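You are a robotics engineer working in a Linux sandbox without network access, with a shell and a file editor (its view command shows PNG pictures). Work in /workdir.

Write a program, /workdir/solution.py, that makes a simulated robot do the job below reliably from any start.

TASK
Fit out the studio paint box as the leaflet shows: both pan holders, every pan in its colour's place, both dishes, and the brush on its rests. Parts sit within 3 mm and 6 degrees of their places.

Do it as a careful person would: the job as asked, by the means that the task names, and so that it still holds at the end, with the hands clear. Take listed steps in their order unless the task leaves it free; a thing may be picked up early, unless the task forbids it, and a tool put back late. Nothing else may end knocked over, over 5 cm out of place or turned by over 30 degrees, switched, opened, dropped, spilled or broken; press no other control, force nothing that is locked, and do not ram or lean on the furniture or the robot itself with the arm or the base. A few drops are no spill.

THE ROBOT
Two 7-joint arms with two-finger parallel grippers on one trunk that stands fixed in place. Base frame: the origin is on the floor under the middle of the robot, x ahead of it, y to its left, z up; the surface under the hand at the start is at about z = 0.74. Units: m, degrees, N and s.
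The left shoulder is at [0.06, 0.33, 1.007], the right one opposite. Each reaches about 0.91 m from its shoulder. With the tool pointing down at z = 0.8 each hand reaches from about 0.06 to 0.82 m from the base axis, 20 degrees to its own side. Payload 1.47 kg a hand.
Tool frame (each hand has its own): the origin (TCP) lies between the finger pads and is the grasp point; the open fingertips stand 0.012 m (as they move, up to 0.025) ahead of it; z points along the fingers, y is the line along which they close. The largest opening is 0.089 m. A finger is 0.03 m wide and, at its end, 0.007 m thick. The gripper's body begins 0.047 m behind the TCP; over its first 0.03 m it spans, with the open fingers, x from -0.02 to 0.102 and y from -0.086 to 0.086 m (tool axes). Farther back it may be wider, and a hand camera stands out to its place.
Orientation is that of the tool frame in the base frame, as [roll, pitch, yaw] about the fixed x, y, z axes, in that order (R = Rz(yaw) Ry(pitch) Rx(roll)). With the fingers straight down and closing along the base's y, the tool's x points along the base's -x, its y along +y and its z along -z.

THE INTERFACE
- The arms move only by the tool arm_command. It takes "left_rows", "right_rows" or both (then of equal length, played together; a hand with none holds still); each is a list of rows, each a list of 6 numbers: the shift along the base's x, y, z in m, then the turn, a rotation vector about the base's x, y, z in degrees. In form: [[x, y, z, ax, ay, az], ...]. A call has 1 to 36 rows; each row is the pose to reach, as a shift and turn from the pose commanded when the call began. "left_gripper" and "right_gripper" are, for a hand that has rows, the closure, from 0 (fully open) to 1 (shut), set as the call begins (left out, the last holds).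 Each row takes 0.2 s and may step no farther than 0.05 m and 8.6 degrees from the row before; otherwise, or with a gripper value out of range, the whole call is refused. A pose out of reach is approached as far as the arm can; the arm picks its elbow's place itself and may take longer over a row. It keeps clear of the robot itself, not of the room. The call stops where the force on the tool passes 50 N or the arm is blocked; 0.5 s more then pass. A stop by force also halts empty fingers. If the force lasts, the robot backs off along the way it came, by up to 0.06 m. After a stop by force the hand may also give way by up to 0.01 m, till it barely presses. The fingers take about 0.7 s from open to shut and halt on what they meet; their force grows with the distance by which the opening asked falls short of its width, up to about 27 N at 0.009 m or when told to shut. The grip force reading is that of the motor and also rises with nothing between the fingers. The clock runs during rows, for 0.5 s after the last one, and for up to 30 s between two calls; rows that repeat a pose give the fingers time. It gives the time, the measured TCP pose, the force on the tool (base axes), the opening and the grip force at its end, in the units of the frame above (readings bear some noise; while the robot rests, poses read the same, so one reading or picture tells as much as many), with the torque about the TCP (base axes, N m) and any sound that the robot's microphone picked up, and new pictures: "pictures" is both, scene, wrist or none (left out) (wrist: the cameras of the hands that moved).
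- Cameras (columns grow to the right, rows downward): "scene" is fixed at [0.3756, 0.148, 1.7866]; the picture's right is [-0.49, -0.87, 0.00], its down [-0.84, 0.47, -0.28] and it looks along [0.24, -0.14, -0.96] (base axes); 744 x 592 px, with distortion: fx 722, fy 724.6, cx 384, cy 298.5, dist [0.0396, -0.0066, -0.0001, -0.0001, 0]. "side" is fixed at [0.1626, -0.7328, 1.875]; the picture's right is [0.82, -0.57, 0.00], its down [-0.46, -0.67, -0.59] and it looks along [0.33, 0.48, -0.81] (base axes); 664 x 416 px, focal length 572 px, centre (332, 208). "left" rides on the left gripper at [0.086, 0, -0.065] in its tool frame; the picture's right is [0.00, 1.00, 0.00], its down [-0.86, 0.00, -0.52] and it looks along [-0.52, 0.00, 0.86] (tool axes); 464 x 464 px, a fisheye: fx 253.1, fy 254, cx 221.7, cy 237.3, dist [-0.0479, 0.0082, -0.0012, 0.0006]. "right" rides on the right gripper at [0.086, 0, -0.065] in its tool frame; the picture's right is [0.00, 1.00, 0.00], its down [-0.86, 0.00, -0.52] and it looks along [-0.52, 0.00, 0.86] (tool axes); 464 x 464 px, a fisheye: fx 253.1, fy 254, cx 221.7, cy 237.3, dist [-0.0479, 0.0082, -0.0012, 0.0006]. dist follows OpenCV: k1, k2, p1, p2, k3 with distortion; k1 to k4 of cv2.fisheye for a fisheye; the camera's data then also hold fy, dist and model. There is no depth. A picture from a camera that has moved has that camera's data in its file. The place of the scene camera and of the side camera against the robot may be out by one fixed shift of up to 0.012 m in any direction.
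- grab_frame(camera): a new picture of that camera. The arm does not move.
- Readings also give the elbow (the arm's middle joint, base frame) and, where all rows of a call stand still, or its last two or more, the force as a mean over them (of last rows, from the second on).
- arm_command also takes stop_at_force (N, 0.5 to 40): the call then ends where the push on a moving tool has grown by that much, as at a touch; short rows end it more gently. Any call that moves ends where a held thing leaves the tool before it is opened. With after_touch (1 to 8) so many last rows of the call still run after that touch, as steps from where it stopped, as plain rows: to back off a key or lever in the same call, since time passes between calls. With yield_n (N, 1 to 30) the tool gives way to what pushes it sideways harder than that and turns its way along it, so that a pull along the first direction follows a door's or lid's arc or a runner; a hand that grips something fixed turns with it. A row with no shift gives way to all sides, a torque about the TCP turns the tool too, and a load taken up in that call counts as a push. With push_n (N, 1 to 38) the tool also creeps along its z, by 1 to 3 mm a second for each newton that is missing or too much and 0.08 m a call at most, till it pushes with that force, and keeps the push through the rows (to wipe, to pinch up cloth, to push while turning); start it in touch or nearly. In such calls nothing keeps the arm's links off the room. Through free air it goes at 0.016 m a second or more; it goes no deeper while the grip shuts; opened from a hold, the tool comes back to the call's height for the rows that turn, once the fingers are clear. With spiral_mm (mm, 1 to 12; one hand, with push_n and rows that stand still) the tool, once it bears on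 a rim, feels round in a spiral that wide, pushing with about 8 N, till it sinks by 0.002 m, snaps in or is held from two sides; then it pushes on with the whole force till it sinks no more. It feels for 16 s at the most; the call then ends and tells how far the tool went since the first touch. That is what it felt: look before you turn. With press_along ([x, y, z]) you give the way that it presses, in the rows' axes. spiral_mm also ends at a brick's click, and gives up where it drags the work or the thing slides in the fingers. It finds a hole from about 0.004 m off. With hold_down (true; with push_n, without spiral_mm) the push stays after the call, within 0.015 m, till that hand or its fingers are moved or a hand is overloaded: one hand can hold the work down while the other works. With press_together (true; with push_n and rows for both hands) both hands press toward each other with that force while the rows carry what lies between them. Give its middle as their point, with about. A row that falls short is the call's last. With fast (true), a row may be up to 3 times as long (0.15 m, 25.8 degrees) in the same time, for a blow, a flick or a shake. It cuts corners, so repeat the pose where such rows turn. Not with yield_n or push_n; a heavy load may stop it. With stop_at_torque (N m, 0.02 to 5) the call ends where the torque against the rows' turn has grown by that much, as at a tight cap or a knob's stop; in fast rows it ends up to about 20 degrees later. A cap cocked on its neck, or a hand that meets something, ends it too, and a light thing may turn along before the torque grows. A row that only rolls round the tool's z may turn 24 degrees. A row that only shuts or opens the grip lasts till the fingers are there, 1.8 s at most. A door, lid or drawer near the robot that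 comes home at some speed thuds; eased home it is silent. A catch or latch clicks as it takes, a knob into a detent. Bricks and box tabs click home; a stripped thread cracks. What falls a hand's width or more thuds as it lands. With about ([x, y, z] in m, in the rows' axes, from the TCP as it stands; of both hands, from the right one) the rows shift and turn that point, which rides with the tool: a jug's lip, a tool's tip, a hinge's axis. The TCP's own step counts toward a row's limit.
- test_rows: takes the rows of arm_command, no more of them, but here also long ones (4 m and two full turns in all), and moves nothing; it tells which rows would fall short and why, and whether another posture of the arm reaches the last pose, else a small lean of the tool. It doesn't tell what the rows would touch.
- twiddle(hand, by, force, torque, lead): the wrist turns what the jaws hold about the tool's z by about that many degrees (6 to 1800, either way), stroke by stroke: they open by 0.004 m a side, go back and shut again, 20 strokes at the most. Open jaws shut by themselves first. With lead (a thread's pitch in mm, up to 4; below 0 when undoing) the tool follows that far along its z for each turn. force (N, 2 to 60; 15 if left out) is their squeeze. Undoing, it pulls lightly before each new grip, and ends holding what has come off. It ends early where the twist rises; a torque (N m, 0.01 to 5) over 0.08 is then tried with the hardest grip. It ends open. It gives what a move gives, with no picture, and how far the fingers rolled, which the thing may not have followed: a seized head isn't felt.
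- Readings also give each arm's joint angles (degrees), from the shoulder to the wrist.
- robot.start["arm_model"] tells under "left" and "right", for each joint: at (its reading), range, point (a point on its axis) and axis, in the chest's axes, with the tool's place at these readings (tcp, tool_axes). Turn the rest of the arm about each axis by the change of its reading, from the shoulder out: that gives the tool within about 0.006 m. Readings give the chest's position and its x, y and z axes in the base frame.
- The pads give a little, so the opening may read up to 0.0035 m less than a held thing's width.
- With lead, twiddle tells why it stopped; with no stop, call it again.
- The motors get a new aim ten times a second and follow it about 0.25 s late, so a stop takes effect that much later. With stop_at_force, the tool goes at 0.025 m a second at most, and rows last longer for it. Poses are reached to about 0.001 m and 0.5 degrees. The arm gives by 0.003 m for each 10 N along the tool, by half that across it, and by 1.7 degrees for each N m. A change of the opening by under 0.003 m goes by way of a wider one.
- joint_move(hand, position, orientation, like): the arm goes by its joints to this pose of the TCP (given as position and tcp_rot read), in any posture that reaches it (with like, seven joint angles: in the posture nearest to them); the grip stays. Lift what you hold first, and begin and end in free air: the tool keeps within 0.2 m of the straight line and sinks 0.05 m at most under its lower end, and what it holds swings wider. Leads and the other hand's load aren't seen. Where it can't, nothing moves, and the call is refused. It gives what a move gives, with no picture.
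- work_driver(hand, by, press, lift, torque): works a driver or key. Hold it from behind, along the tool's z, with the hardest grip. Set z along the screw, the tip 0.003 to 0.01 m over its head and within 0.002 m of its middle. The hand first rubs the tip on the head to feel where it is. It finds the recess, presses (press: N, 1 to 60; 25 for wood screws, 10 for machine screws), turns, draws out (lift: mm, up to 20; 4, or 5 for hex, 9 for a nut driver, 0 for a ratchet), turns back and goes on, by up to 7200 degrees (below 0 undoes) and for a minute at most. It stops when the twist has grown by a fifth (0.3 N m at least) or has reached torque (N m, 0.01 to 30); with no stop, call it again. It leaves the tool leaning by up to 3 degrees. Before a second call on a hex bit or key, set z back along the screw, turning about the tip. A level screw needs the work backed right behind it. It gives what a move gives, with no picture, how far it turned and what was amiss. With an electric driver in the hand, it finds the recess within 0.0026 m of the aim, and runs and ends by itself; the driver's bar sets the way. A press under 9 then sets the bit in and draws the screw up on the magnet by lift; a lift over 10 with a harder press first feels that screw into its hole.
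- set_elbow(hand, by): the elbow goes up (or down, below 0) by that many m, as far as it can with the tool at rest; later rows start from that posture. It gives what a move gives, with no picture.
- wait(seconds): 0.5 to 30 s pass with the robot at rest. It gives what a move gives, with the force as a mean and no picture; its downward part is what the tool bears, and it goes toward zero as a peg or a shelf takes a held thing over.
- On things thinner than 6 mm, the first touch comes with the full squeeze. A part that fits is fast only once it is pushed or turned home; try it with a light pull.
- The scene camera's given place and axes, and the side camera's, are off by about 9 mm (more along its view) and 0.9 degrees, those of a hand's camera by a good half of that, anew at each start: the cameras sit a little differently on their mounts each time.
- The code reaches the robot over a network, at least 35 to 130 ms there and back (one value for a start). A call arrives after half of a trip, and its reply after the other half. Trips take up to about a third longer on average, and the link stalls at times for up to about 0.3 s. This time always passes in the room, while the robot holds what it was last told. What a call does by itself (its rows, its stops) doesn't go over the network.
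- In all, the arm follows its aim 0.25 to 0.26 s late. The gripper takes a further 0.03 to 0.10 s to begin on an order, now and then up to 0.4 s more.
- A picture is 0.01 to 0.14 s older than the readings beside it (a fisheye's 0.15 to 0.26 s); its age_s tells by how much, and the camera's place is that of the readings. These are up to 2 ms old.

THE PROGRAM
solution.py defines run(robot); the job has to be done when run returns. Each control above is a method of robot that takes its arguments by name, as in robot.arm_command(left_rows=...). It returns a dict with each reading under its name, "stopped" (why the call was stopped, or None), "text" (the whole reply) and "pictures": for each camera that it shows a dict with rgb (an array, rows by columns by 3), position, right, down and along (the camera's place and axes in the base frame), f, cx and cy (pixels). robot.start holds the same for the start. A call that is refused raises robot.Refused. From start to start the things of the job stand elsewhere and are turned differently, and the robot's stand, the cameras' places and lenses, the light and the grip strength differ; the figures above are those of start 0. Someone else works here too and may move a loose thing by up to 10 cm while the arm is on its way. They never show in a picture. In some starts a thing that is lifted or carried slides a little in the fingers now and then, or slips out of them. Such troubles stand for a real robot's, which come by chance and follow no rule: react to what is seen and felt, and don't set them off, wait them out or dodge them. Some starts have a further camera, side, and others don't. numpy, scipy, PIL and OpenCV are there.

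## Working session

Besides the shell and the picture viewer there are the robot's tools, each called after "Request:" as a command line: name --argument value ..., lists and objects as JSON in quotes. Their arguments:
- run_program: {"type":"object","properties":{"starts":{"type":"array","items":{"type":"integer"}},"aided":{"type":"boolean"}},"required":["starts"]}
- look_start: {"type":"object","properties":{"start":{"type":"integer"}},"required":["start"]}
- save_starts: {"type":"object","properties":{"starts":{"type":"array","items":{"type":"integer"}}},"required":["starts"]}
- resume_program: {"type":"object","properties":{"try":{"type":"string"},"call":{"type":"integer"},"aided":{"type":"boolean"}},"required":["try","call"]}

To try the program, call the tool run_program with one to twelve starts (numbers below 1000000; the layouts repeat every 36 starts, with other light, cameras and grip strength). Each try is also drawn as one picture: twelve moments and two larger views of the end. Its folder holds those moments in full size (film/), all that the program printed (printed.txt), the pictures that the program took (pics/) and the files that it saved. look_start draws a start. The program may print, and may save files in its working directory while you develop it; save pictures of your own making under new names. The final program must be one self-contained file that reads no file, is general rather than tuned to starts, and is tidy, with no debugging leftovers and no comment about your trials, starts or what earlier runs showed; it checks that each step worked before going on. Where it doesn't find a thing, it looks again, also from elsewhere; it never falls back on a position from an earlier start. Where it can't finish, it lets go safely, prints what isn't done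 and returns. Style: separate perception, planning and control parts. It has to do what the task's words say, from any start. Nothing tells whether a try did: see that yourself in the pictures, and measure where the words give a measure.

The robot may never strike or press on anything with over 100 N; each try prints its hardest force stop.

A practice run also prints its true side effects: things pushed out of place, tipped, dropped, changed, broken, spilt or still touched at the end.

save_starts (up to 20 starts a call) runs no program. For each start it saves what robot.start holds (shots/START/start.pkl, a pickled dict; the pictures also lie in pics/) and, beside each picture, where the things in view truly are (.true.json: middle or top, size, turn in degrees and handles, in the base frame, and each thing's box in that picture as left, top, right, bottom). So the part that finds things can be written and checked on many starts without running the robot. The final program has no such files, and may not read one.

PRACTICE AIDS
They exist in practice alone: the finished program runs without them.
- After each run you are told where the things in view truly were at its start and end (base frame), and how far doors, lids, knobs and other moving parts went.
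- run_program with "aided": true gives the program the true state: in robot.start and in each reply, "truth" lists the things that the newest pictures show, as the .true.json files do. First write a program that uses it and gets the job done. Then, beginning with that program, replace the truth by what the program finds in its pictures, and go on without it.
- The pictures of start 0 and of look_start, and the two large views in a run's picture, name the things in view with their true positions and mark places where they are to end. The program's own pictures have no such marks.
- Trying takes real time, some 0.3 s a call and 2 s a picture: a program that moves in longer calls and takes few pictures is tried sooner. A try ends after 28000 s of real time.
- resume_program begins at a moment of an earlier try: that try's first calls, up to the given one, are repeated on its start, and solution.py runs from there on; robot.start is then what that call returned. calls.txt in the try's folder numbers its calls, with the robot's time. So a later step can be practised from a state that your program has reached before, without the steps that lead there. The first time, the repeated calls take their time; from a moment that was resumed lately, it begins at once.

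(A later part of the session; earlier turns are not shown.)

Request:
run_program --starts '[61,62,63,64,65,70,72,73,74,75]'

```text
start 61: the program ran to its end; ended at 836 s after 291 calls; force stops 0; side effects: none; picture: runs/024_start61/film.png
truly, at the start (base frame, m): studio paint box middle [0.516, 0.001, 0.755], turned 9.0 degrees; full pan holder middle [0.678, 0.262, 0.77], turned -90.0 degrees; yellow full pan middle [0.405, 0.171, 0.745], turned -148.0 degrees; orange full pan middle [0.699, 0.031, 0.745], turned 123.0 degrees; red full pan middle [0.647, 0.439, 0.745], turned -149.0 degrees; pink full pan middle [0.452, 0.184, 0.745], turned -151.0 degrees; purple full pan middle [0.353, 0.245, 0.745], turned -7.0 degrees; blue full pan middle [0.599, 0.472, 0.745], turned 167.0 degrees; green full pan middle [0.571, 0.337, 0.754], turned -139.0 degrees; half pan holder middle [0.74, 0.262, 0.77], turned -90.0 degrees; cream half pan middle [0.549, -0.307, 0.754], turned 25.0 degrees; gold half pan middle [0.724, -0.063, 0.745], turned -163.0 degrees; brown half pan middle [0.427, -0.204, 0.745], turned 174.0 degrees; green half pan middle [0.6, -0.365, 0.754], turned -122.0 degrees; teal half pan middle [0.66, -0.15, 0.754], turned -138.0 degrees; blue half pan middle [0.722, 0.093, 0.745], turned 133.0 degrees
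truly, at the end (base frame, m): studio paint box middle [0.516, 0.0, 0.755], turned 9.0 degrees; full pan holder middle [0.507, 0.055, 0.765], turned 9.0 degrees; yellow full pan middle [0.429, 0.044, 0.763], turned -171.0 degrees; orange full pan middle [0.455, 0.047, 0.763], turned -172.0 degrees; red full pan middle [0.481, 0.051, 0.763], turned -172.0 degrees; pink full pan middle [0.507, 0.055, 0.763], turned -171.0 degrees; purple full pan middle [0.533, 0.059, 0.763], turned 9.0 degrees; blue full pan middle [0.56, 0.063, 0.763], turned -172.0 degrees; green full pan middle [0.585, 0.067, 0.763], turned -172.0 degrees; half pan holder middle [0.515, 0.005, 0.765], turned 9.0 degrees; cream half pan middle [0.436, -0.007, 0.763], turned 9.0 degrees; gold half pan middle [0.459, -0.003, 0.763], turned -171.0 degrees; brown half pan middle [0.481, 0.0, 0.763], turned -172.0 degrees; green half pan middle [0.504, 0.003, 0.763], turned -171.0 degrees; teal half pan middle [0.527, 0.007, 0.763], turned -171.0 degrees; blue half pan middle [0.55, 0.01, 0.763], turned -172.0 degrees
The paint box is fitted out.

start 62: the program ran to its end; ended at 1203 s after 412 calls; force stops 0; side effects: none; picture: runs/024_start62/film.png
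truly, at the start (base frame, m): studio paint box middle [0.62, -0.05, 0.755], turned 95.0 degrees; full pan holder middle [0.678, 0.212, 0.77], turned -90.0 degrees; yellow full pan middle [0.866, 0.221, 0.745], turned 48.0 degrees; orange full pan middle [0.473, 0.1, 0.745], turned -149.0 degrees; red full pan middle [0.408, 0.174, 0.745], turned 113.0 degrees; pink full pan middle [0.525, 0.331, 0.753], turned 47.0 degrees; purple full pan middle [0.668, 0.337, 0.75], turned -39.0 degrees; blue full pan middle [0.439, -0.083, 0.745], turned 119.0 degrees; green full pan middle [0.632, 0.114, 0.754], turned 14.0 degrees; half pan holder middle [0.74, 0.212, 0.77], turned -90.0 degrees; cream half pan middle [0.673, -0.424, 0.754], turned -178.0 degrees; gold half pan middle [0.63, -0.314, 0.754], turned -23.0 degrees; brown half pan middle [0.571, -0.261, 0.754], turned -14.0 degrees; green half pan middle [0.355, -0.29, 0.745], turned -103.0 degrees; teal half pan middle [0.845, -0.303, 0.745], turned -126.0 degrees; blue half pan middle [0.569, -0.463, 0.745], turned 154.0 degrees
truly, at the end (base frame, m): studio paint box middle [0.619, -0.05, 0.755], turned 95.0 degrees; full pan holder middle [0.564, -0.054, 0.765], turned -85.0 degrees; yellow full pan middle [0.57, -0.133, 0.763], turned 95.0 degrees; orange full pan middle [0.568, -0.107, 0.763], turned 95.0 degrees; red full pan middle [0.566, -0.081, 0.763], turned 95.0 degrees; pink full pan middle [0.563, -0.054, 0.763], turned -85.0 degrees; purple full pan middle [0.561, -0.028, 0.763], turned -85.0 degrees; blue full pan middle [0.559, -0.001, 0.763], turned -85.0 degrees; green full pan middle [0.557, 0.025, 0.763], turned -85.0 degrees; half pan holder middle [0.614, -0.05, 0.765], turned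 -85.0 degrees; cream half pan middle [0.621, -0.13, 0.763], turned 95.0 degrees; gold half pan middle [0.619, -0.107, 0.763], turned 95.0 degrees; brown half pan middle [0.618, -0.084, 0.763], turned 95.0 degrees; green half pan middle [0.616, -0.061, 0.763], turned -85.0 degrees; teal half pan middle [0.613, -0.038, 0.763], turned 95.0 degrees; blue half pan middle [0.612, -0.015, 0.763], turned -85.0 degrees
Setback: the half pan is not where it was seen.
Setback: the dish is not where it was seen.
The paint box is fitted out.

start 63: the program ran to its end; ended at 1388 s after 461 calls; force stops 0; side effects: none; picture: runs/024_start63/film.png
truly, at the start (base frame, m): studio paint box middle [0.546, -0.013, 0.755], turned 4.0 degrees; full pan holder middle [0.678, 0.262, 0.77], turned -90.0 degrees; yellow full pan middle [0.836, 0.309, 0.745], turned 5.0 degrees; orange full pan middle [0.622, 0.265, 0.754], turned -150.0 degrees; red full pan middle [0.559, 0.264, 0.754], turned 137.0 degrees; pink full pan middle [0.45, 0.147, 0.745], turned -103.0 degrees; purple full pan middle [0.468, 0.364, 0.745], turned -73.0 degrees; blue full pan middle [0.427, 0.444, 0.745], turned -64.0 degrees; green full pan middle [0.601, 0.356, 0.754], turned -60.0 degrees; half pan holder middle [0.74, 0.262, 0.77], turned -90.0 degrees; cream half pan middle [0.721, -0.187, 0.754], turned -53.0 degrees; gold half pan middle [0.462, -0.211, 0.745], turned -119.0 degrees; brown half pan middle [0.39, -0.336, 0.745], turned -66.0 degrees; green half pan middle [0.559, -0.218, 0.754], turned -168.0 degrees; teal half pan middle [0.641, -0.336, 0.754], turned -168.0 degrees; blue half pan middle [0.624, -0.292, 0.754], turned 167.0 degrees
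truly, at the end (base frame, m): studio paint box middle [0.545, -0.014, 0.755], turned 4.0 degrees; full pan holder middle [0.542, 0.042, 0.765], turned 4.0 degrees; yellow full pan middle [0.919, 0.267, 0.745], turned 6.0 degrees; orange full pan middle [0.489, 0.038, 0.763], turned -175.0 degrees; red full pan middle [0.515, 0.04, 0.763], turned -176.0 degrees; pink full pan middle [0.542, 0.042, 0.763], turned 4.0 degrees; purple full pan middle [0.568, 0.044, 0.763], turned 4.0 degrees; blue full pan middle [0.594, 0.046, 0.763], turned 5.0 degrees; green full pan middle [0.621, 0.048, 0.763], turned 5.0 degrees; half pan holder middle [0.545, -0.009, 0.765], turned 4.0 degrees; cream half pan middle [0.465, -0.015, 0.763], turned 4.0 degrees; gold half pan middle [0.488, -0.013, 0.763], turned -176.0 degrees; brown half pan middle [0.511, -0.011, 0.763], turned 4.0 degrees; green half pan middle [0.534, -0.009, 0.763], turned -175.0 degrees; teal half pan middle [0.557, -0.008, 0.763], turned -175.0 degrees; blue half pan middle [0.58, -0.007, 0.763], turned -175.0 degrees
Setback: the full pan is not where it was seen.
Setback: the left arm has no free route.
Setback: the left arm has no free route.
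Setback: the left arm has no free route.
Setback: the left arm has no free route.
Setback: the left arm has no free route.
Setback: the left arm has no free route.
Setback: the left arm has no free route.
Setback: the left arm has no free route.
Setback: the left arm has no free route.
Not done: full pan 1.

start 64: the program ran to its end; ended at 918 s after 322 calls; force stops 1, the hardest at 50 N; side effects: none; picture: runs/024_start64/film.png
truly, at the start (base frame, m): studio paint box middle [0.53, -0.034, 0.755], turned 7.0 degrees; full pan holder middle [0.678, 0.262, 0.77], turned -90.0 degrees; yellow full pan middle [0.703, 0.114, 0.745], turned -75.0 degrees; orange full pan middle [0.655, 0.392, 0.745], turned 86.0 degrees; red full pan middle [0.842, 0.267, 0.745], turned -109.0 degrees; pink full pan middle [0.549, 0.281, 0.754], turned 91.0 degrees; purple full pan middle [0.598, 0.166, 0.754], turned 163.0 degrees; blue full pan middle [0.548, 0.435, 0.745], turned -16.0 degrees; green full pan middle [0.615, 0.323, 0.754], turned 74.0 degrees; half pan holder middle [0.74, 0.262, 0.77], turned -90.0 degrees; cream half pan middle [0.584, -0.212, 0.754], turned 137.0 degrees; gold half pan middle [0.699, 0.02, 0.745], turned 86.0 degrees; brown half pan middle [0.434, -0.232, 0.745], turned -23.0 degrees; green half pan middle [0.741, -0.179, 0.754], turned -165.0 degrees; teal half pan middle [0.807, -0.321, 0.745], turned -178.0 degrees; blue half pan middle [0.538, -0.209, 0.754], turned 1.0 degrees
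truly, at the end (base frame, m): studio paint box middle [0.53, -0.033, 0.755], turned 7.0 degrees; full pan holder middle [0.524, 0.022, 0.765], turned -173.0 degrees; yellow full pan middle [0.446, 0.012, 0.763], turned 7.0 degrees; orange full pan middle [0.472, 0.016, 0.763], turned 6.0 degrees; red full pan middle [0.498, 0.019, 0.763], turned -173.0 degrees; pink full pan middle [0.524, 0.022, 0.763], turned -173.0 degrees; purple full pan middle [0.55, 0.025, 0.763], turned -174.0 degrees; blue full pan middle [0.576, 0.029, 0.763], turned 7.0 degrees; green full pan middle [0.603, 0.031, 0.763], turned -173.0 degrees; half pan holder middle [0.53, -0.029, 0.765], turned 7.0 degrees; cream half pan middle [0.45, -0.039, 0.763], turned -173.0 degrees; gold half pan middle [0.473, -0.036, 0.763], turned 7.0 degrees; brown half pan middle [0.496, -0.033, 0.763], turned 7.0 degrees; green half pan middle [0.519, -0.03, 0.763], turned -173.0 degrees; teal half pan middle [0.542, -0.027, 0.763], turned -174.0 degrees; blue half pan middle [0.565, -0.025, 0.763], turned 7.0 degrees
Setback: the left hand stopped short (stopped in row 4 (left hand): the held thing left the tool; the commanded pose is now the measured one).
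Setback: the fingers do not hold the half pan holder as they should.
The paint box is fitted out.

start 65: the program ran to its end; ended at 913 s after 320 calls; force stops 0; side effects: none; picture: runs/024_start65/film.png
truly, at the start (base frame, m): studio paint box middle [0.57, -0.05, 0.755], turned -90.0 degrees; full pan holder middle [0.677, 0.212, 0.77], turned -90.0 degrees; yellow full pan middle [0.546, 0.108, 0.754], turned -17.0 degrees; orange full pan middle [0.658, 0.372, 0.745], turned 34.0 degrees; red full pan middle [0.743, 0.082, 0.749], turned -97.0 degrees; pink full pan middle [0.573, 0.178, 0.754], turned -160.0 degrees; purple full pan middle [0.457, 0.356, 0.745], turned 59.0 degrees; blue full pan middle [0.414, 0.227, 0.745], turned 15.0 degrees; green full pan middle [0.645, 0.143, 0.754], turned 82.0 degrees; half pan holder middle [0.74, 0.212, 0.77], turned -90.0 degrees; cream half pan middle [0.512, -0.335, 0.745], turned -80.0 degrees; gold half pan middle [0.705, 0.035, 0.745], turned 112.0 degrees; brown half pan middle [0.599, -0.456, 0.745], turned -79.0 degrees; green half pan middle [0.473, -0.267, 0.745], turned 90.0 degrees; teal half pan middle [0.57, -0.251, 0.754], turned 114.0 degrees; blue half pan middle [0.709, -0.159, 0.745], turned -54.0 degrees
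truly, at the end (base frame, m): studio paint box middle [0.57, -0.05, 0.755], turned -90.0 degrees; full pan holder middle [0.626, -0.05, 0.765], turned -90.0 degrees; yellow full pan middle [0.627, 0.029, 0.763], turned -91.0 degrees; orange full pan middle [0.626, 0.002, 0.763], turned -90.0 degrees; red full pan middle [0.626, -0.024, 0.763], turned -90.0 degrees; pink full pan middle [0.627, -0.05, 0.763], turned 90.0 degrees; purple full pan middle [0.626, -0.077, 0.763], turned -90.0 degrees; blue full pan middle [0.626, -0.103, 0.763], turned 90.0 degrees; green full pan middle [0.626, -0.13, 0.763], turned 90.0 degrees; half pan holder middle [0.575, -0.05, 0.765], turned -90.0 degrees; cream half pan middle [0.575, 0.031, 0.763], turned -90.0 degrees; gold half pan middle [0.575, 0.008, 0.763], turned 90.0 degrees; brown half pan middle [0.575, -0.015, 0.763], turned 90.0 degrees; green half pan middle [0.575, -0.038, 0.763], turned -90.0 degrees; teal half pan middle [0.575, -0.061, 0.763], turned -90.0 degrees; blue half pan middle [0.575, -0.084, 0.763], turned 90.0 degrees
The paint box is fitted out.

start 70: the program ran to its end; ended at 1428 s after 513 calls; force stops 0; side effects: none; picture: runs/024_start70/film.png
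truly, at the start (base frame, m): studio paint box middle [0.567, -0.109, 0.755], turned -179.0 degrees; full pan holder middle [0.728, 0.162, 0.77], turned -90.0 degrees; yellow full pan middle [0.725, -0.088, 0.745], turned 50.0 degrees; orange full pan middle [0.486, 0.283, 0.745], turned 148.0 degrees; red full pan middle [0.784, 0.002, 0.745], turned -43.0 degrees; pink full pan middle [0.585, 0.025, 0.745], turned -6.0 degrees; purple full pan middle [0.472, 0.084, 0.745], turned 1.0 degrees; blue full pan middle [0.63, 0.213, 0.754], turned -164.0 degrees; green full pan middle [0.568, 0.083, 0.751], turned 114.0 degrees; half pan holder middle [0.79, 0.162, 0.77], turned -90.0 degrees; cream half pan middle [0.435, -0.226, 0.745], turned 53.0 degrees; gold half pan middle [0.639, -0.519, 0.745], turned -15.0 degrees; brown half pan middle [0.462, -0.466, 0.745], turned -143.0 degrees; green half pan middle [0.84, -0.343, 0.745], turned 129.0 degrees; teal half pan middle [0.481, -0.237, 0.745], turned -180.0 degrees; blue half pan middle [0.468, -0.38, 0.745], turned -159.0 degrees
truly, at the end (base frame, m): studio paint box middle [0.564, -0.11, 0.755], turned -179.0 degrees; full pan holder middle [0.566, -0.167, 0.765], turned -179.0 degrees; yellow full pan middle [0.646, -0.165, 0.763], turned 1.0 degrees; orange full pan middle [0.619, -0.166, 0.763], turned 1.0 degrees; red full pan middle [0.593, -0.166, 0.763], turned 2.0 degrees; pink full pan middle [0.566, -0.167, 0.763], turned 2.0 degrees; purple full pan middle [0.54, -0.167, 0.763], turned 1.0 degrees; blue full pan middle [0.514, -0.168, 0.763], turned -179.0 degrees; green full pan middle [0.487, -0.169, 0.763], turned 1.0 degrees; half pan holder middle [0.564, -0.116, 0.765], turned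 1.0 degrees; cream half pan middle [0.645, -0.114, 0.763], turned 1.0 degrees; gold half pan middle [0.622, -0.114, 0.763], turned 1.0 degrees; brown half pan middle [0.599, -0.115, 0.763], turned -179.0 degrees; green half pan middle [0.576, -0.115, 0.763], turned -179.0 degrees; teal half pan middle [0.553, -0.116, 0.763], turned -179.0 degrees; blue half pan middle [0.53, -0.117, 0.763], turned -178.0 degrees
Setback: the right hand stopped short (stopped in row 16 (right hand): the held thing left the tool; the commanded pose is now the measured one).
Setback: no way was found to fill full pan 4.
Setback: the right hand stopped short (stopped in row 9 (right hand): the held thing left the tool; the commanded pose is now the measured one).
The paint box is fitted out.

start 72: the program ran to its end; ended at 936 s after 328 calls; force stops 0; side effects: none; picture: runs/024_start72/film.png
truly, at the start (base frame, m): studio paint box middle [0.571, -0.046, 0.755], turned -93.0 degrees; full pan holder middle [0.728, 0.212, 0.77], turned -90.0 degrees; yellow full pan middle [0.866, 0.236, 0.745], turned -59.0 degrees; orange full pan middle [0.498, 0.241, 0.745], turned -38.0 degrees; red full pan middle [0.698, -0.073, 0.745], turned -17.0 degrees; pink full pan middle [0.678, 0.176, 0.754], turned 105.0 degrees; purple full pan middle [0.741, 0.387, 0.745], turned -47.0 degrees; blue full pan middle [0.497, 0.382, 0.745], turned -136.0 degrees; green full pan middle [0.532, 0.305, 0.745], turned -59.0 degrees; half pan holder middle [0.79, 0.212, 0.77], turned -90.0 degrees; cream half pan middle [0.737, -0.411, 0.754], turned 92.0 degrees; gold half pan middle [0.768, -0.091, 0.745], turned -87.0 degrees; brown half pan middle [0.739, 0.033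, 0.745], turned 18.0 degrees; green half pan middle [0.727, -0.206, 0.754], turned -19.0 degrees; teal half pan middle [0.558, -0.216, 0.749], turned 118.0 degrees; blue half pan middle [0.696, -0.457, 0.745], turned -144.0 degrees
truly, at the end (base frame, m): studio paint box middle [0.57, -0.046, 0.755], turned -93.0 degrees; full pan holder middle [0.626, -0.048, 0.765], turned -93.0 degrees; yellow full pan middle [0.629, 0.031, 0.763], turned -93.0 degrees; orange full pan middle [0.628, 0.005, 0.763], turned -92.0 degrees; red full pan middle [0.627, -0.022, 0.763], turned 87.0 degrees; pink full pan middle [0.625, -0.048, 0.763], turned 87.0 degrees; purple full pan middle [0.624, -0.074, 0.763], turned -93.0 degrees; blue full pan middle [0.623, -0.101, 0.763], turned 87.0 degrees; green full pan middle [0.622, -0.128, 0.763], turned -93.0 degrees; half pan holder middle [0.575, -0.046, 0.765], turned 87.0 degrees; cream half pan middle [0.579, 0.034, 0.763], turned -93.0 degrees; gold half pan middle [0.578, 0.011, 0.763], turned -93.0 degrees; brown half pan middle [0.577, -0.012, 0.763], turned -93.0 degrees; green half pan middle [0.576, -0.035, 0.763], turned 87.0 degrees; teal half pan middle [0.575, -0.058, 0.763], turned -92.0 degrees; blue half pan middle [0.574, -0.081, 0.763], turned -93.0 degrees
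The paint box is fitted out.

start 73: the program ran to its end; ended at 892 s after 318 calls; force stops 0; side effects: none; picture: runs/024_start73/film.png
truly, at the start (base frame, m): studio paint box middle [0.462, 0.038, 0.755], turned 177.0 degrees; full pan holder middle [0.678, 0.312, 0.77], turned -90.0 degrees; yellow full pan middle [0.751, 0.086, 0.745], turned -17.0 degrees; orange full pan middle [0.612, 0.467, 0.745], turned 121.0 degrees; red full pan middle [0.388, 0.179, 0.745], turned -118.0 degrees; pink full pan middle [0.672, 0.172, 0.745], turned 33.0 degrees; purple full pan middle [0.745, 0.166, 0.745], turned 70.0 degrees; blue full pan middle [0.452, 0.478, 0.745], turned -152.0 degrees; green full pan middle [0.675, 0.06, 0.745], turned -69.0 degrees; half pan holder middle [0.74, 0.312, 0.77], turned -90.0 degrees; cream half pan middle [0.53, -0.229, 0.754], turned -57.0 degrees; gold half pan middle [0.676, -0.145, 0.754], turned 91.0 degrees; brown half pan middle [0.639, -0.32, 0.754], turned 155.0 degrees; green half pan middle [0.479, -0.14, 0.745], turned 11.0 degrees; teal half pan middle [0.687, -0.256, 0.754], turned 142.0 degrees; blue half pan middle [0.709, -0.315, 0.754], turned -44.0 degrees
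truly, at the end (base frame, m): studio paint box middle [0.461, 0.038, 0.755], turned 177.0 degrees; full pan holder middle [0.459, -0.018, 0.765], turned -3.0 degrees; yellow full pan middle [0.538, -0.022, 0.763], turned -4.0 degrees; orange full pan middle [0.512, -0.022, 0.763], turned 177.0 degrees; red full pan middle [0.485, -0.02, 0.763], turned -3.0 degrees; pink full pan middle [0.459, -0.018, 0.763], turned -4.0 degrees; purple full pan middle [0.432, -0.017, 0.763], turned -4.0 degrees; blue full pan middle [0.406, -0.015, 0.763], turned 177.0 degrees; green full pan middle [0.38, -0.014, 0.763], turned -3.0 degrees; half pan holder middle [0.462, 0.033, 0.765], turned -3.0 degrees; cream half pan middle [0.542, 0.029, 0.763], turned -3.0 degrees; gold half pan middle [0.519, 0.029, 0.763], turned 177.0 degrees; brown half pan middle [0.496, 0.031, 0.763], turned 177.0 degrees; green half pan middle [0.473, 0.033, 0.763], turned -3.0 degrees; teal half pan middle [0.45, 0.034, 0.763], turned 177.0 degrees; blue half pan middle [0.427, 0.035, 0.763], turned -3.0 degrees
Setback: the dish is not where it was seen.
The paint box is fitted out.

start 74: the program ran to its end; ended at 1159 s after 407 calls; force stops 0; side effects: none; picture: runs/024_start74/film.png
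truly, at the start (base frame, m): studio paint box middle [0.522, -0.073, 0.755], turned -174.0 degrees; full pan holder middle [0.678, 0.162, 0.77], turned -90.0 degrees; yellow full pan middle [0.726, -0.078, 0.745], turned 170.0 degrees; orange full pan middle [0.603, 0.112, 0.754], turned -95.0 degrees; red full pan middle [0.533, 0.373, 0.745], turned -35.0 degrees; pink full pan middle [0.589, 0.347, 0.745], turned 42.0 degrees; purple full pan middle [0.531, 0.243, 0.754], turned 162.0 degrees; blue full pan middle [0.8, 0.201, 0.745], turned -174.0 degrees; green full pan middle [0.383, 0.108, 0.745], turned -27.0 degrees; half pan holder middle [0.74, 0.162, 0.77], turned -90.0 degrees; cream half pan middle [0.557, -0.36, 0.754], turned -90.0 degrees; gold half pan middle [0.708, -0.222, 0.745], turned -44.0 degrees; brown half pan middle [0.408, -0.233, 0.745], turned 104.0 degrees; green half pan middle [0.701, -0.13, 0.745], turned 153.0 degrees; teal half pan middle [0.527, -0.195, 0.745], turned 147.0 degrees; blue half pan middle [0.642, -0.231, 0.745], turned -79.0 degrees
truly, at the end (base frame, m): studio paint box middle [0.522, -0.073, 0.755], turned -174.0 degrees; full pan holder middle [0.527, -0.128, 0.765], turned 6.0 degrees; yellow full pan middle [0.606, -0.121, 0.763], turned -175.0 degrees; orange full pan middle [0.58, -0.123, 0.763], turned -174.0 degrees; red full pan middle [0.554, -0.126, 0.763], turned 6.0 degrees; pink full pan middle [0.528, -0.128, 0.763], turned 6.0 degrees; purple full pan middle [0.501, -0.131, 0.763], turned -174.0 degrees; blue full pan middle [0.475, -0.133, 0.763], turned -174.0 degrees; green full pan middle [0.449, -0.136, 0.763], turned -174.0 degrees; half pan holder middle [0.523, -0.078, 0.765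], turned -174.0 degrees; cream half pan middle [0.603, -0.07, 0.763], turned 6.0 degrees; gold half pan middle [0.581, -0.072, 0.763], turned 6.0 degrees; brown half pan middle [0.558, -0.074, 0.763], turned 6.0 degrees; green half pan middle [0.535, -0.077, 0.763], turned -174.0 degrees; teal half pan middle [0.512, -0.079, 0.763], turned -175.0 degrees; blue half pan middle [0.489, -0.081, 0.763], turned 6.0 degrees
Setback: the right hand stopped short (stopped in row 11 (right hand): the held thing left the tool; the commanded pose is now the measured one).
The paint box is fitted out.

start 75: the program ran to its end; ended at 1157 s after 393 calls; force stops 0; side effects: none; picture: runs/024_start75/film.png
truly, at the start (base frame, m): studio paint box middle [0.57, 0.0, 0.755], turned -90.0 degrees; full pan holder middle [0.678, 0.262, 0.77], turned -90.0 degrees; yellow full pan middle [0.624, 0.368, 0.754], turned -23.0 degrees; orange full pan middle [0.61, 0.132, 0.749], turned 95.0 degrees; red full pan middle [0.398, 0.198, 0.745], turned 177.0 degrees; pink full pan middle [0.345, 0.362, 0.745], turned -9.0 degrees; purple full pan middle [0.719, 0.105, 0.745], turned 91.0 degrees; blue full pan middle [0.397, 0.273, 0.745], turned 32.0 degrees; green full pan middle [0.64, 0.319, 0.754], turned -167.0 degrees; half pan holder middle [0.74, 0.262, 0.77], turned -90.0 degrees; cream half pan middle [0.692, -0.04, 0.745], turned -148.0 degrees; gold half pan middle [0.44, -0.167, 0.745], turned -87.0 degrees; brown half pan middle [0.745, -0.025, 0.745], turned 115.0 degrees; green half pan middle [0.835, -0.309, 0.745], turned -114.0 degrees; teal half pan middle [0.735, -0.17, 0.754], turned 158.0 degrees; blue half pan middle [0.499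, -0.369, 0.745], turned 73.0 degrees
truly, at the end (base frame, m): studio paint box middle [0.569, 0.0, 0.755], turned -90.0 degrees; full pan holder middle [0.625, 0.0, 0.765], turned -90.0 degrees; yellow full pan middle [0.625, 0.079, 0.763], turned -90.0 degrees; orange full pan middle [0.625, 0.053, 0.763], turned 90.0 degrees; red full pan middle [0.624, 0.027, 0.763], turned 90.0 degrees; pink full pan middle [0.624, 0.0, 0.763], turned -90.0 degrees; purple full pan middle [0.624, -0.026, 0.763], turned 90.0 degrees; blue full pan middle [0.624, -0.052, 0.763], turned -90.0 degrees; green full pan middle [0.624, -0.079, 0.763], turned 90.0 degrees; half pan holder middle [0.575, 0.0, 0.765], turned -90.0 degrees; cream half pan middle [0.575, 0.082, 0.763], turned -90.0 degrees; gold half pan middle [0.575, 0.058, 0.763], turned -90.0 degrees; brown half pan middle [0.575, 0.035, 0.763], turned 90.0 degrees; green half pan middle [0.575, 0.012, 0.763], turned 89.0 degrees; teal half pan middle [0.575, -0.011, 0.763], turned -90.0 degrees; blue half pan middle [0.574, -0.034, 0.763], turned 89.0 degrees
Setback: the full pan is not where it was seen.
Setback: the left hand stopped short (stopped in row 8 (left hand): the held thing left the tool; the commanded pose is now the measured one).
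Setback: the full pan is not where it was seen.
The paint box is fitted out.
```

```bash
cd /workdir && cmp solution.py v/final_024.py && echo same; cat src/30_reach.py src/32_grips.py src/34_plan.py
```

```text
same
# ----------------------------------------------------------------------------------------------
# Planning: what the arms can reach
# ----------------------------------------------------------------------------------------------

def tool_pose(position, yaw, tilt=0.0):
    """Fingers down; yaw 0 has the camera on the robot's side, and a tilt over 0 raises it."""
    return pose(position) @ spin(2, yaw) @ spin(1, 180.0 + np.asarray(tilt))


class Reach:
    """One arm with its elbow up: which tool poses suit it, and how it turns between them."""

    STRETCH_MARGIN = 10 * MM
    NEAREST_WRIST = 0.2
    LEAST_BEND = 14.0
    MOST_TWIST = 138.0
    TRUNK_MARGIN = 0.19
    MOST_CROSSING = 0.28

    def __init__(self, model, chest):
        points, axes = np.array(model["point"]) + chest, np.array(model["axis"])
        along = np.array(model["tool_axes"])[2]
        self.shoulder, self.outward = points[1], np.sign(points[1, 1])
        self.upper = np.linalg.norm(points[3] - points[1])
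        self.fore = np.linalg.norm(points[5] - points[3])
        self.skew = np.arccos(abs(unit(points[5] - points[3]) @ axes[4]))
        to_tool = model["tcp"] + chest - points[5]
        self.length = to_tool @ along
        self.offset = np.linalg.norm(to_tool - self.length * along)
        self.signs = np.sign(axes[0][2]), -np.sign(axes[6] @ along)

    def bearing(self, position):
        d = position - self.shoulder
        return np.degrees(np.arctan2(d[..., 1], d[..., 0]))

    def posture(self, tools):
        """The wrist's place and distance from the shoulder, its bend, and the last joint's twist."""
        along = tools[..., :3, 2]
        back = origin(tools) - self.length * along
        forearm = unit((origin(tools) - self.shoulder) * [1, 1, 0]) + UP * 0.5
        for _ in range(5):
            outward = unit(forearm - along * dot(forearm, along)[..., None])
            wrist = back - self.offset * outward
            d = wrist - self.shoulder
            span = np.linalg.norm(d, axis=-1)
            cosine = (span ** 2 + self.fore ** 2 - self.upper ** 2) / (2 * span * self.fore)
            slope = np.arcsin(d[..., 2] / span) - np.arccos(np.clip(cosine, -1, 1)) - self.skew
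            forearm = unit(d * [1, 1, 0]) * np.cos(slope)[..., None] + UP * np.sin(slope)[..., None]
        bend = np.degrees(np.arccos(np.clip(dot(forearm, along), -1, 1)))
        upward = unit(d * [1, 1, 0]) * -np.sin(slope)[..., None] + UP * np.cos(slope)[..., None]
        bend = np.where(dot(along, upward) < 0, bend, -bend)
        x = tools[..., :3, 0]
        twist = np.degrees(np.arctan2(dot(np.cross(x, outward), along), dot(x, outward)))
        return wrist, span, bend, twist

    def slack(self, tools):
        """How far poses keep from each of the arm's limits; 1 is ample."""
        wrist, span, bend, twist = self.posture(tools)
        return np.stack([(self.upper + self.fore - self.STRETCH_MARGIN - span) / 0.015,
                         (span - self.NEAREST_WRIST) / 0.04,
                         (bend - self.LEAST_BEND) / 12,
                         (self.MOST_TWIST - np.abs(twist)) / 30,
                         (wrist[..., 2] - tools[..., 2, 3] - 0.07) / 0.04,
                         (tools[..., 0, 3] - self.TRUNK_MARGIN) / 0.04,
                         (tools[..., 1, 3] * self.outward + self.MOST_CROSSING) / 0.05])

    def strain(self, tools):
        """0 for an easy pose, about 1 near a limit, and infinite where the margin to one is used up."""
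        slack = self.slack(tools)
        strain = np.sum(np.maximum(1 - slack, 0) ** 2 + 8 * np.maximum(-slack, 0), 0)
        return np.where(slack.min(0) < -0.4, np.inf, strain)

    def _coordinates(self, tool):
        tilt = turn_between(-UP, tool[:3, 2])
        yaw = yaw_of(pose(turn=-tilt) @ tool)
        return np.r_[origin(tool), tilt, wrap(yaw - self.bearing(origin(tool)))]

    def between(self, start, goal):
        """Closely spaced poses on a straight line, turning the way that the last joint allows."""
        a, b = self._coordinates(start), self._coordinates(goal)
        count = 2 + int(max(np.linalg.norm(b[:3] - a[:3]) / 0.008, np.abs(b[3:] - a[3:]).max() / 3))
        c = np.linspace(a, b, count)
        yaw = c[:, 6] + self.bearing(c[:, :3]) + 180
        return nudge(tool_pose(c[:, :3], yaw), turn=c[:, 3:6])

    def joints_like(self, tool):
        """Rough joint angles of the elbow-up posture at a pose."""
        _, _, bend, twist = self.posture(tool)
        return [float(v) for v in (self.signs[0] * self.bearing(origin(tool)), 0, 0, 110, 0, bend,
                                   self.signs[1] * twist)]


# ----------------------------------------------------------------------------------------------
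# Planning: grips
# ----------------------------------------------------------------------------------------------

@dataclass
class Handling:
    """How a shape may be held (mm and degrees).

    The fingers close along its y axis turned by one of `jaws`, and lean about that line by one of
    `pitches`. Their tips pass its middle by one of `depths`, one of `offsets` aside. `area` is the
    contact that makes a firm hold, of which a grip needs the share `least`. A `skew` is a turn away
    from square that the pads undo in closing.
    """
    jaws: tuple
    pitches: Sequence
    offsets: Sequence
    depths: tuple
    area: float
    least: float = 0.35
    skews: tuple = ()
    rolls: tuple = (0,)


PAN_HANDLING = Handling((0, 90), range(0, 360, 6), range(-12, 13, 3), (-6, -4.5, -3, -1.5, 0, 1.5, 3), 80,
                        skews=tuple(skew for a in (12, -12, 24, -24, 36, -36) for skew in ((0, 0, a), (a * 0.7, 0, 0))))
HOLDER_HANDLING = Handling((0,), range(1), range(-24, 25, 8), (-0.7, 0, 1, 2.5, 4), 140, least=0.6,
                           skews=tuple((roll, 0, 0) for roll in (4, -4, 8, -8, 12, -12)))
HANDLING = {FULL_PAN: PAN_HANDLING, HALF_PAN: PAN_HANDLING, FULL_HOLDER: HOLDER_HANDLING, HALF_HOLDER: HOLDER_HANDLING,
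            DISH: Handling((0,), range(-30, 31, 10), range(1), (-5, -2, 1), 330),
            BRUSH: Handling((0, 180), range(-20, 21, 10), (0, 2, -2, 8, -8, 16, -16, 24, -24), (1, 2.5, 4, 6), 270,
                            rolls=(0, 10, -10, 20, -20, 30, -30, 40, -40))}


def symmetries(shape):
    """The turns that leave a shape as it was, and their costs: the same side is best kept uppermost."""
    yaw, roll = grid(np.arange(0, 360, max(shape.period, 15)), HANDLING[shape].rolls)
    return spin(2, yaw) @ spin(0, roll), np.abs(roll) / 15


@dataclass(eq=False)
class Grips:
    """Grips of one width: the tool's poses in the shape's frame as it shuts and as it holds, and their costs."""
    width: float
    opening: float
    square: bool
    picks: np.ndarray
    holds: np.ndarray
    costs: np.ndarray

    @property
    def release(self):
        """The opening that lets go; it clears a holder, on whose edges the fingers could otherwise close."""
        return self.width + 14 * MM


@functools.cache
def grips_for(shape):
    """All sets of grips for a shape, the better ones first."""
    way, sets = HANDLING[shape], []
    pitch, offset, depth = grid(way.pitches, way.offsets, way.depths)
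    lean, tip = spin(1, 180.0 + pitch), pose(np.c_[offset, 0 * offset, depth] * MM)
    for jaw in way.jaws:
        length, width, height = np.abs(spin(2, jaw)[:3, :3]) @ shape.size
        u, w = grid((np.arange(40) - 19.5) / 40 * length, (np.arange(20) - 9.5) / 20 * height)
        face = transform(inverse(lean @ tip), np.c_[u, 0 * u, w])
        beside, tool = np.abs(face[..., 0]) < PAD_HALF_WIDTH, lean @ tip @ pose([0, 0, -tip_reach(width)])
        for skew in ((0, 0, 0),) + way.skews:
            covered = beside & (face[..., 2] < -np.radians(abs(skew[0])) * width / 2)
            firmness = covered.mean(1) * length * height / MM ** 2 / way.area
            lever = np.abs(covered @ u) / np.maximum(covered.sum(1), 1)
            costs = (0.1 + 3 * np.maximum(1 - firmness, 0) ** 2 + (lever / (12 * MM)) ** 2 + (offset / 30) ** 2
                     + depth / 100 + any(skew) * (1 + np.abs(skew) @ [0.12, 0, 0.07]))
            span, firm = np.abs(pose(turn=skew)[1, :3]) @ [length, width, height], firmness > way.least
            picks, holds = spin(2, jaw) @ pose(turn=skew) @ tool[firm], spin(2, jaw) @ tool[firm]
            sets += [Grips(width, span + spare, not any(skew), picks, holds, costs[firm] + extra)
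                     for spare, extra in ((14 * MM, 0), (6 * MM, 0.6)) if firm.any()]
    return sorted(sets, key=lambda grips: grips.costs.min())


def squared(held, hold):
    """A part's pose in the tool frame once the pads have lined it up as in `hold`, and centred it."""
    across = held[:3, :3] @ hold[:3, 1]
    return nudge(held, [0, -held[1, 3], 0], turn_between(across, np.array([0.0, 1.0, 0.0])))


# ----------------------------------------------------------------------------------------------
# Planning: transfers, routes and viewpoints
# ----------------------------------------------------------------------------------------------

def padded_hand(opening, widest=None):
    return Solids.join([finger_solids(opening, widest), HAND_BODY.grown(4 * MM), HAND_CAMERA.grown(4 * MM)])


@dataclass
class Transfer:
    """One pick and place. `pick` and `hold` are tool poses in the part's frame.

    `goal` is the part's pose when it is let go: in the frame of `place`, or of the base if there is none.
    """
    side: str
    part: Thing
    grips: Grips
    pick: np.ndarray
    hold: np.ndarray
    goal: np.ndarray
    cost: float
    place: Place = None

    def holds(self, opening):
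        """Whether shut fingers that stand this far apart have the part between them."""
        if self.grips.square:
            return -3.5 * MM < opening - self.grips.width < 2.5 * MM
        return min(self.part.shape.size[:2]) - 3.5 * MM < opening < self.grips.opening


class Planner:
    """Plans for both arms among these obstacles and floors; the first floor is the table.

    It shuns the tool poses of `failures`, at which a pick has gone wrong.
    """

    MOST_LEAN = 52.0

    def __init__(self, reaches, floors, obstacles=Solids(), failures=()):
        self.reaches, self.floors, self.failures = reaches, floors, failures
        self.table = floors.corners()[0, :, 2].max()
        self.obstacles = Solids.join([floors.at(pose(-3 * MM * UP)), obstacles])

    def _crowding(self, hand, tools):
        """The cost of how close the hand comes to things on its way straight down to these poses."""
        gap = self.obstacles.clearance(hand, above(tools[:, None], np.array([0, 15 * MM, HOVER])), 3.5 * MM).min(1)
        blocked = (gap < 0.2 * MM) | (self.floors.clearance(hand, tools, 1 * MM) < 0.7 * MM)
        return np.where(blocked, np.inf, ((3.5 * MM - gap) / (3 * MM)) ** 2)

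    def _wariness(self, tools):
        """The cost of putting the fingertips where they have failed before."""
        tip, cost = pose([0, 0, TIP_REACHES.max()]), 0.0
        for failed in self.failures:
            apart = np.linalg.norm(origin(tools @ tip) - origin(failed @ tip), axis=-1)
            askew = np.linalg.norm(np.cross(tools[..., :3, 1], failed[:3, 1]), axis=-1)
            cost += 2.5 * np.exp(-(apart / (10 * MM)) ** 2 - (askew / 0.5) ** 2)
        return cost

    def _easiest(self, side, frames, costs, grips, hand):
        """For each grip, which of these poses of the part suits the arm best, and its cost."""
        reach, tools = self.reaches[side], frames[:, None] @ grips
        lean = 180 - lean_of(tools)
        lowest = (tools[..., 2, :3] @ hand.corners().reshape(-1, 3).T).min(-1) + tools[..., 2, 3]
        crossing = np.maximum(-tools[..., 1, 3] * reach.outward, 0)
        total = costs[:, None] + (lean / 35) ** 2 + (crossing / 0.25) ** 2 + self._wariness(tools)
        able = (lean < self.MOST_LEAN) & (lowest > self.table + 0.7 * MM)
        total[~able] = np.inf
        total[able] += np.maximum(reach.strain(tools[able]), reach.strain(above(tools[able])))
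        rows, columns = np.argsort(total, 0)[:4], np.arange(len(grips))
        total, tools = total[rows, columns], tools[rows, columns]
        able = np.isfinite(total)
        if able.any():
            total[able] += self._crowding(hand, tools[able])
        return rows[total.argmin(0), columns], total.min(0)

    def _transfer(self, part, goals, goal_costs, sets):
        """The cheapest way to bring a part to one of these poses, or None."""
        turns, turn_costs = symmetries(part.shape)
        starts, best = part.frame @ turns, None
        for grips, side in itertools.product(sets, SIDES):
            lean = (180 - lean_of(starts[:, None] @ grips.picks)).min(0)
            least = np.where(lean < self.MOST_LEAN, grips.costs + (lean / 35) ** 2, np.inf)
            order = np.argsort(least)[:np.isfinite(least).sum()]
            for batch in np.array_split(order, len(order) // 40 + 1):
                if not len(batch) or best and least[batch[0]] > best.cost - 0.05:
                    break
                start, costs = self._easiest(side, starts, turn_costs, grips.picks[batch],
                                             padded_hand(grips.width, grips.opening))
                costs += grips.costs[batch]
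                keep = costs < (best.cost if best else np.inf)
                batch, start, costs = batch[keep], start[keep], costs[keep]
                if not len(batch):
                    continue
                goal, more = self._easiest(side, goals, goal_costs, grips.holds[batch],
                                           padded_hand(grips.width, grips.release))
                n = np.argmin(costs + more)
                if costs[n] + more[n] < (best.cost if best else np.inf):
                    turn = turns[start[n]]
                    best = Transfer(side, part, grips, turn @ grips.picks[batch[n]], turn @ grips.holds[batch[n]],
                                    goals[goal[n]] @ inverse(turn), costs[n] + more[n])
        return best

    def to_place(self, part, place, target):
        """Straight into its place: only for a part that lies level and can be gripped squarely."""
        if not part.upright:
            return None
        short = (1.2 if part.shape in HOLDERS else 0.2) * MM
        turns, costs = symmetries(part.shape)
        move = self._transfer(part, above(target @ turns, short), costs, [g for g in grips_for(part.shape) if g.square])
        return move and replace(move, goal=inverse(target) @ above(move.goal, -short), place=place)

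    def _free_spots(self, shape, yaw):
        """Level poses on the open table that both arms reach easily, a few for each quarter turn, and their costs."""
        x, y = grid(np.arange(0.31, 0.66, 0.03), np.arange(-0.36, 0.37, 0.03))
        things = self.obstacles[1:]
        spots, costs = [], []
        for quarter in range(4):
            frames = level(x, y, self.table, yaw + 90 * quarter)
            gap = things.clearance(shape.solids, above(frames, shape.size[2] / 2), 60 * MM)
            cost = ((60 * MM - gap) / (30 * MM)) ** 2 + ((x - 0.4) / 0.3) ** 2 + (y / 0.25) ** 2 + 0.2 * (quarter % 2)
            best = [n for n in np.argsort(cost)[:2] if gap[n] > 15 * MM]
            spots.append(frames[best])
            costs.append(cost[best])
        costs = np.concatenate(costs)
        return np.concatenate(spots), costs - costs.min(initial=np.inf)

    def aside(self, part, yaw):
        """Onto the open table, right way up if that can be done, else on any side from which it can be righted."""
        spots, spot_costs = self._free_spots(part.shape, yaw)
        pan = part.shape in PANS
        for lies, most in ((LIES[:1], 30), (LIES[1:5], 12), (LIES[5:], 30))[:3 if pan else 1]:
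            angles = most * np.array([0.5, -0.5, 1, -1])
            leans = [(0, 0, 0)] + [lean for a in angles for lean in ((a, 0, 0), (0, a, 0)) if pan]
            spot, lie, lean, drop = grid(range(len(spots)), range(len(lies)), range(len(leans)), [1.2, 3, 5.5])
            turns = pose(turn=np.array(leans)[lean]) @ pose(turn=np.array(lies)[lie])
            goals = above(spots[spot] @ turns, depth_below(part.shape, turns) + drop * MM)
            costs = spot_costs[spot] + (np.abs(leans).sum(1)[lean] / 35) ** 2 + ((drop - 1.2) / 5) ** 2
            move = len(goals) and self._transfer(part, goals, costs, grips_for(part.shape))
            if move:
                return move
        return None

    def resting_spot(self, move, yaw):
        """Where on the open table a held part can be set down as it is, or None."""
        shape, grips = move.part.shape, move.grips
        spots, costs = self._free_spots(shape, yaw)
        if not len(spots):
            return None
        goals = above(spots, shape.size[2] / 2 + 1.2 * MM)
        best, cost = self._easiest(move.side, goals, costs, move.hold[None], padded_hand(grips.width, grips.release))
        return goals[best[0]] if np.isfinite(cost[0]) else None

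    def route(self, side, start, goal, load):
        """A path on which the arm stays within its limits and `load`, in the tool frame, stays clear.

        It is the shortest that leaves as much room as there is at its ends, or else the widest.
        """
        reach = self.reaches[side]
        room = min(15 * MM, self.obstacles.clearance(load, np.array([start, goal])).min() - 1 * MM)
        slack = min(-0.3, reach.slack(np.array([start, goal])).min() - 0.1)

        def drawn_in(tool, lift, back):
            return nudge(tool, (lift * UP + back * unit((reach.shoulder - origin(tool)) * [1, 1, 0])) * MM)

        detours = [[]] + [[drawn_in(start, *way), drawn_in(goal, *way)]
                          for way in ((30, 0), (50, 30), (80, 80), (120, 0), (140, 140))]
        front = np.array([0.48, 0.4 * reach.shoulder[1], self.table + 0.2])
        detours += [[stops[0], tool_pose(front, 180 + reach.bearing(front)), stops[1]] for stops in detours[1:]]
        best, widest = None, min(room, room / 3)
        for stops in detours:
            stops = [start] + stops + [goal]
            path = np.concatenate([reach.between(a, b) for a, b in zip(stops, stops[1:])])
            if reach.slack(path).min() > slack and (gap := self.obstacles.clearance(load, path).min()) >= widest:
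                best, widest = path, gap
                if gap >= room:
                    break
        return best

    def viewpoint(self, side, mount, target, azimuth, slant, distance):
        """The tool pose from which a hand's camera sees a target most nearly as wished, and its cost.

        The camera is to be at this distance, `slant` degrees from straight above toward `azimuth`.
        """
        reach = self.reaches[side]
        eye = target + (spin(2, azimuth) @ spin(1, slant))[:3, 2] * distance
        turn, tilt, back = grid(np.arange(-180, 180, 15), np.arange(-24, 37, 5), [0, 0.03, 0.06, 0.1])
        eyes = eye + back[:, None] * unit((reach.shoulder - eye) * [1, 1, 0])
        tools = tool_pose(eyes, 180 + azimuth + turn, tilt) @ pose(-origin(mount))
        sight = (tools @ mount)[:, :3, :3] @ [0, -0.26, 0.966]
        aside = np.linalg.norm(turn_between(sight, unit(target - eyes)), axis=1)
        costs = reach.strain(tools) + (aside / 16) ** 2 + np.abs(turn) / 100 + (back / 0.045) ** 2
        best = np.argsort(np.where(aside < 28, costs, np.inf))[:150]
        clear = (self.obstacles.clearance(padded_hand(OPENINGS[-2]), tools[best]) > 15 * MM) & (aside[best] < 28)
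        n = best[clear.argmax()]
        return tools[n], costs[n] if clear.any() else np.inf
```

```bash
cd /workdir && cat src/40_control.py; ls runs/024_start63 runs/024_start64; head -5 runs/024_start64/calls.txt; grep -n -i "force\|stop" runs/024_start64/calls.txt | head -20
```

```text
# ----------------------------------------------------------------------------------------------
# Control
# ----------------------------------------------------------------------------------------------

class Trouble(Exception):
    """A step did not go as planned."""


class Arm:
    """Turns paths into calls for one arm, and keeps its newest readings.

    Rows count from the commanded pose, `aim`, round which the readings scatter by a mm or so;
    so it is carried from call to call and only drawn toward them.
    """

    ROW_SHIFT = 45 * MM
    ROW_TURN = 7.7
    MOST_ROWS = 30
    TOUCH = 3.0
    PUSH = 2.0

    def __init__(self, robot, side):
        self.robot, self.side = robot, side
        self._read(robot.start)
        self.aim = self.tool
        self.reach = Reach(robot.start["arm_model"][side], np.array(robot.start["chest position"]))
        self.camera = Camera(robot.start["pictures"][side], self.tool)

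    def _read(self, reply):
        self.tool = pose(reply[self.side + "_position"])
        self.tool[:3, :3] = Rotation.from_euler("xyz", reply[self.side + "_tcp_rot"], degrees=True).as_matrix()
        self.opening = reply[self.side + "_gripper_width"]
        self.swivel = abs(reply[self.side + "_joint angles"][2])

    def _call(self, control, **arguments):
        try:
            reply = getattr(self.robot, control)(**arguments)
        except self.robot.Refused as refusal:
            raise Trouble(f"the {self.side} arm refused a move: {refusal}") from None
        self._read(reply)
        return reply

    def _command(self, tools, opening=None, **options):
        options[self.side + "_rows"] = np.hstack(step_between(self.aim, np.asarray(tools))).tolist()
        if opening is not None:
            options[self.side + "_gripper"] = closure_for(opening)
        return self._call("arm_command", **options)

    def _settle(self, aim, share):
        """Take this as the commanded pose, drawn toward the reading by a share of their difference."""
        shift, turn = step_between(aim, self.tool)
        share = share if np.linalg.norm(shift) < 10 * MM else 1.0
        self.aim = nudge(aim, share * shift, share * turn)

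    def height_over(self, tool):
        return self.tool[2, 3] - tool[2, 3]

    def _spaced(self, path, step):
        """Poses along a path, one a row, slowing down toward its end."""
        path = np.concatenate([[self.aim], path])
        shifts, turns = step_between(path[:-1], path[1:])
        rows = np.maximum(np.linalg.norm(shifts, axis=1) / step, np.linalg.norm(turns, axis=1) / self.ROW_TURN)
        along = np.r_[0, np.cumsum(rows + 1e-9)]
        ease = min(0.4, along[-1] / 3)
        marks = np.r_[np.linspace(0, along[-1] - ease, int(along[-1] - ease) + 2)[1:], along[-1]]
        leg = np.clip(np.searchsorted(along, marks) - 1, 0, len(rows) - 1)
        share = ((marks - along[leg]) / np.diff(along)[leg])[:, None]
        return nudge(path[leg], shifts[leg] * share, turns[leg] * share)

    def follow(self, path, opening=None, look=False, step=ROW_SHIFT):
        """Go along closely spaced poses to the last one; with `look`, rest there and take a picture."""
        tools = self._spaced(path, step)
        tools = np.concatenate([tools] + [tools[-1:]] * 2 * look)
        parts = np.array_split(tools, (len(tools) - 1) // self.MOST_ROWS + 1)
        for part in parts:
            reply = self._command(part, opening, pictures="wrist" if look and part is parts[-1] else "none")
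            self._settle(part[-1], 1.0 if reply["stopped"] else 0.2 * (part is parts[-1]))
            if reply["stopped"] or np.linalg.norm(origin(part[-1]) - origin(self.tool)) > 10 * MM:
                raise Trouble(f"the {self.side} hand stopped short ({reply['stopped'] or 'out of reach'})")
        return Picture(self.camera, reply["pictures"][self.side]["rgb"], self.tool, self.opening) if look else None

    def swing(self, tool):
        """Go by the joints to the elbow-up posture at this pose."""
        angles = Rotation.from_matrix(tool[:3, :3]).as_euler("xyz", degrees=True)
        self._call("joint_move", hand=self.side, position=origin(tool).tolist(), orientation=angles.tolist(),
                   like=self.reach.joints_like(tool))
        self._settle(tool, 0.5)

    def lower(self, tool, step=8 * MM):
        """Go down to a pose on a straight line, unless something is touched first; true if it was."""
        tools = self._spaced([tool], step)
        touched = bool(self._command(tools, stop_at_force=self.TOUCH)["stopped"])
        if touched:
            tool = min(tools, key=lambda row: abs(self.height_over(row)))
            tool = above(tool, self.height_over(tool))
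        self._settle(tool, 0.35)
        return touched

    def feel_down(self, tool, clear, past):
        """Go down until something is touched, gently from `clear` above a pose to `past` below it."""
        if not self.lower(above(tool, clear)):
            self.lower(above(tool, -past), step=2 * MM)

    def scrub(self, tool, width):
        """Bear down lightly and feel round a pose in a figure of eight, so that a held part finds its hollow."""
        phase = np.arange(1, 17)[:, None] / 16 * 2 * np.pi
        shifts = width * (np.sin(2 * phase) * [1, 0, 0] + np.sin(phase) * [0, 1, 0])
        tools = nudge(above(tool, self.aim[2, 3] - tool[2, 3]), shifts, 0.35 * np.sin(3 * phase) * UP)
        self._command(tools, push_n=self.PUSH, press_along=(-UP).tolist())
        self._settle(above(tool, self.height_over(tool)), 0.2)

    def set_opening(self, opening):
        if self._command([self.aim], opening)["stopped"]:
            self.aim = self.tool

runs/024_start63:
calls.txt
film
film.png
pics
printed.txt
solution.py

runs/024_start64:
calls.txt
film
film.png
pics
printed.txt
solution.py
1 3.7 s joint_move
2 7.2 s joint_move
3 8.8 s arm_command
4 10.8 s arm_command
5 12.9 s arm_command
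```

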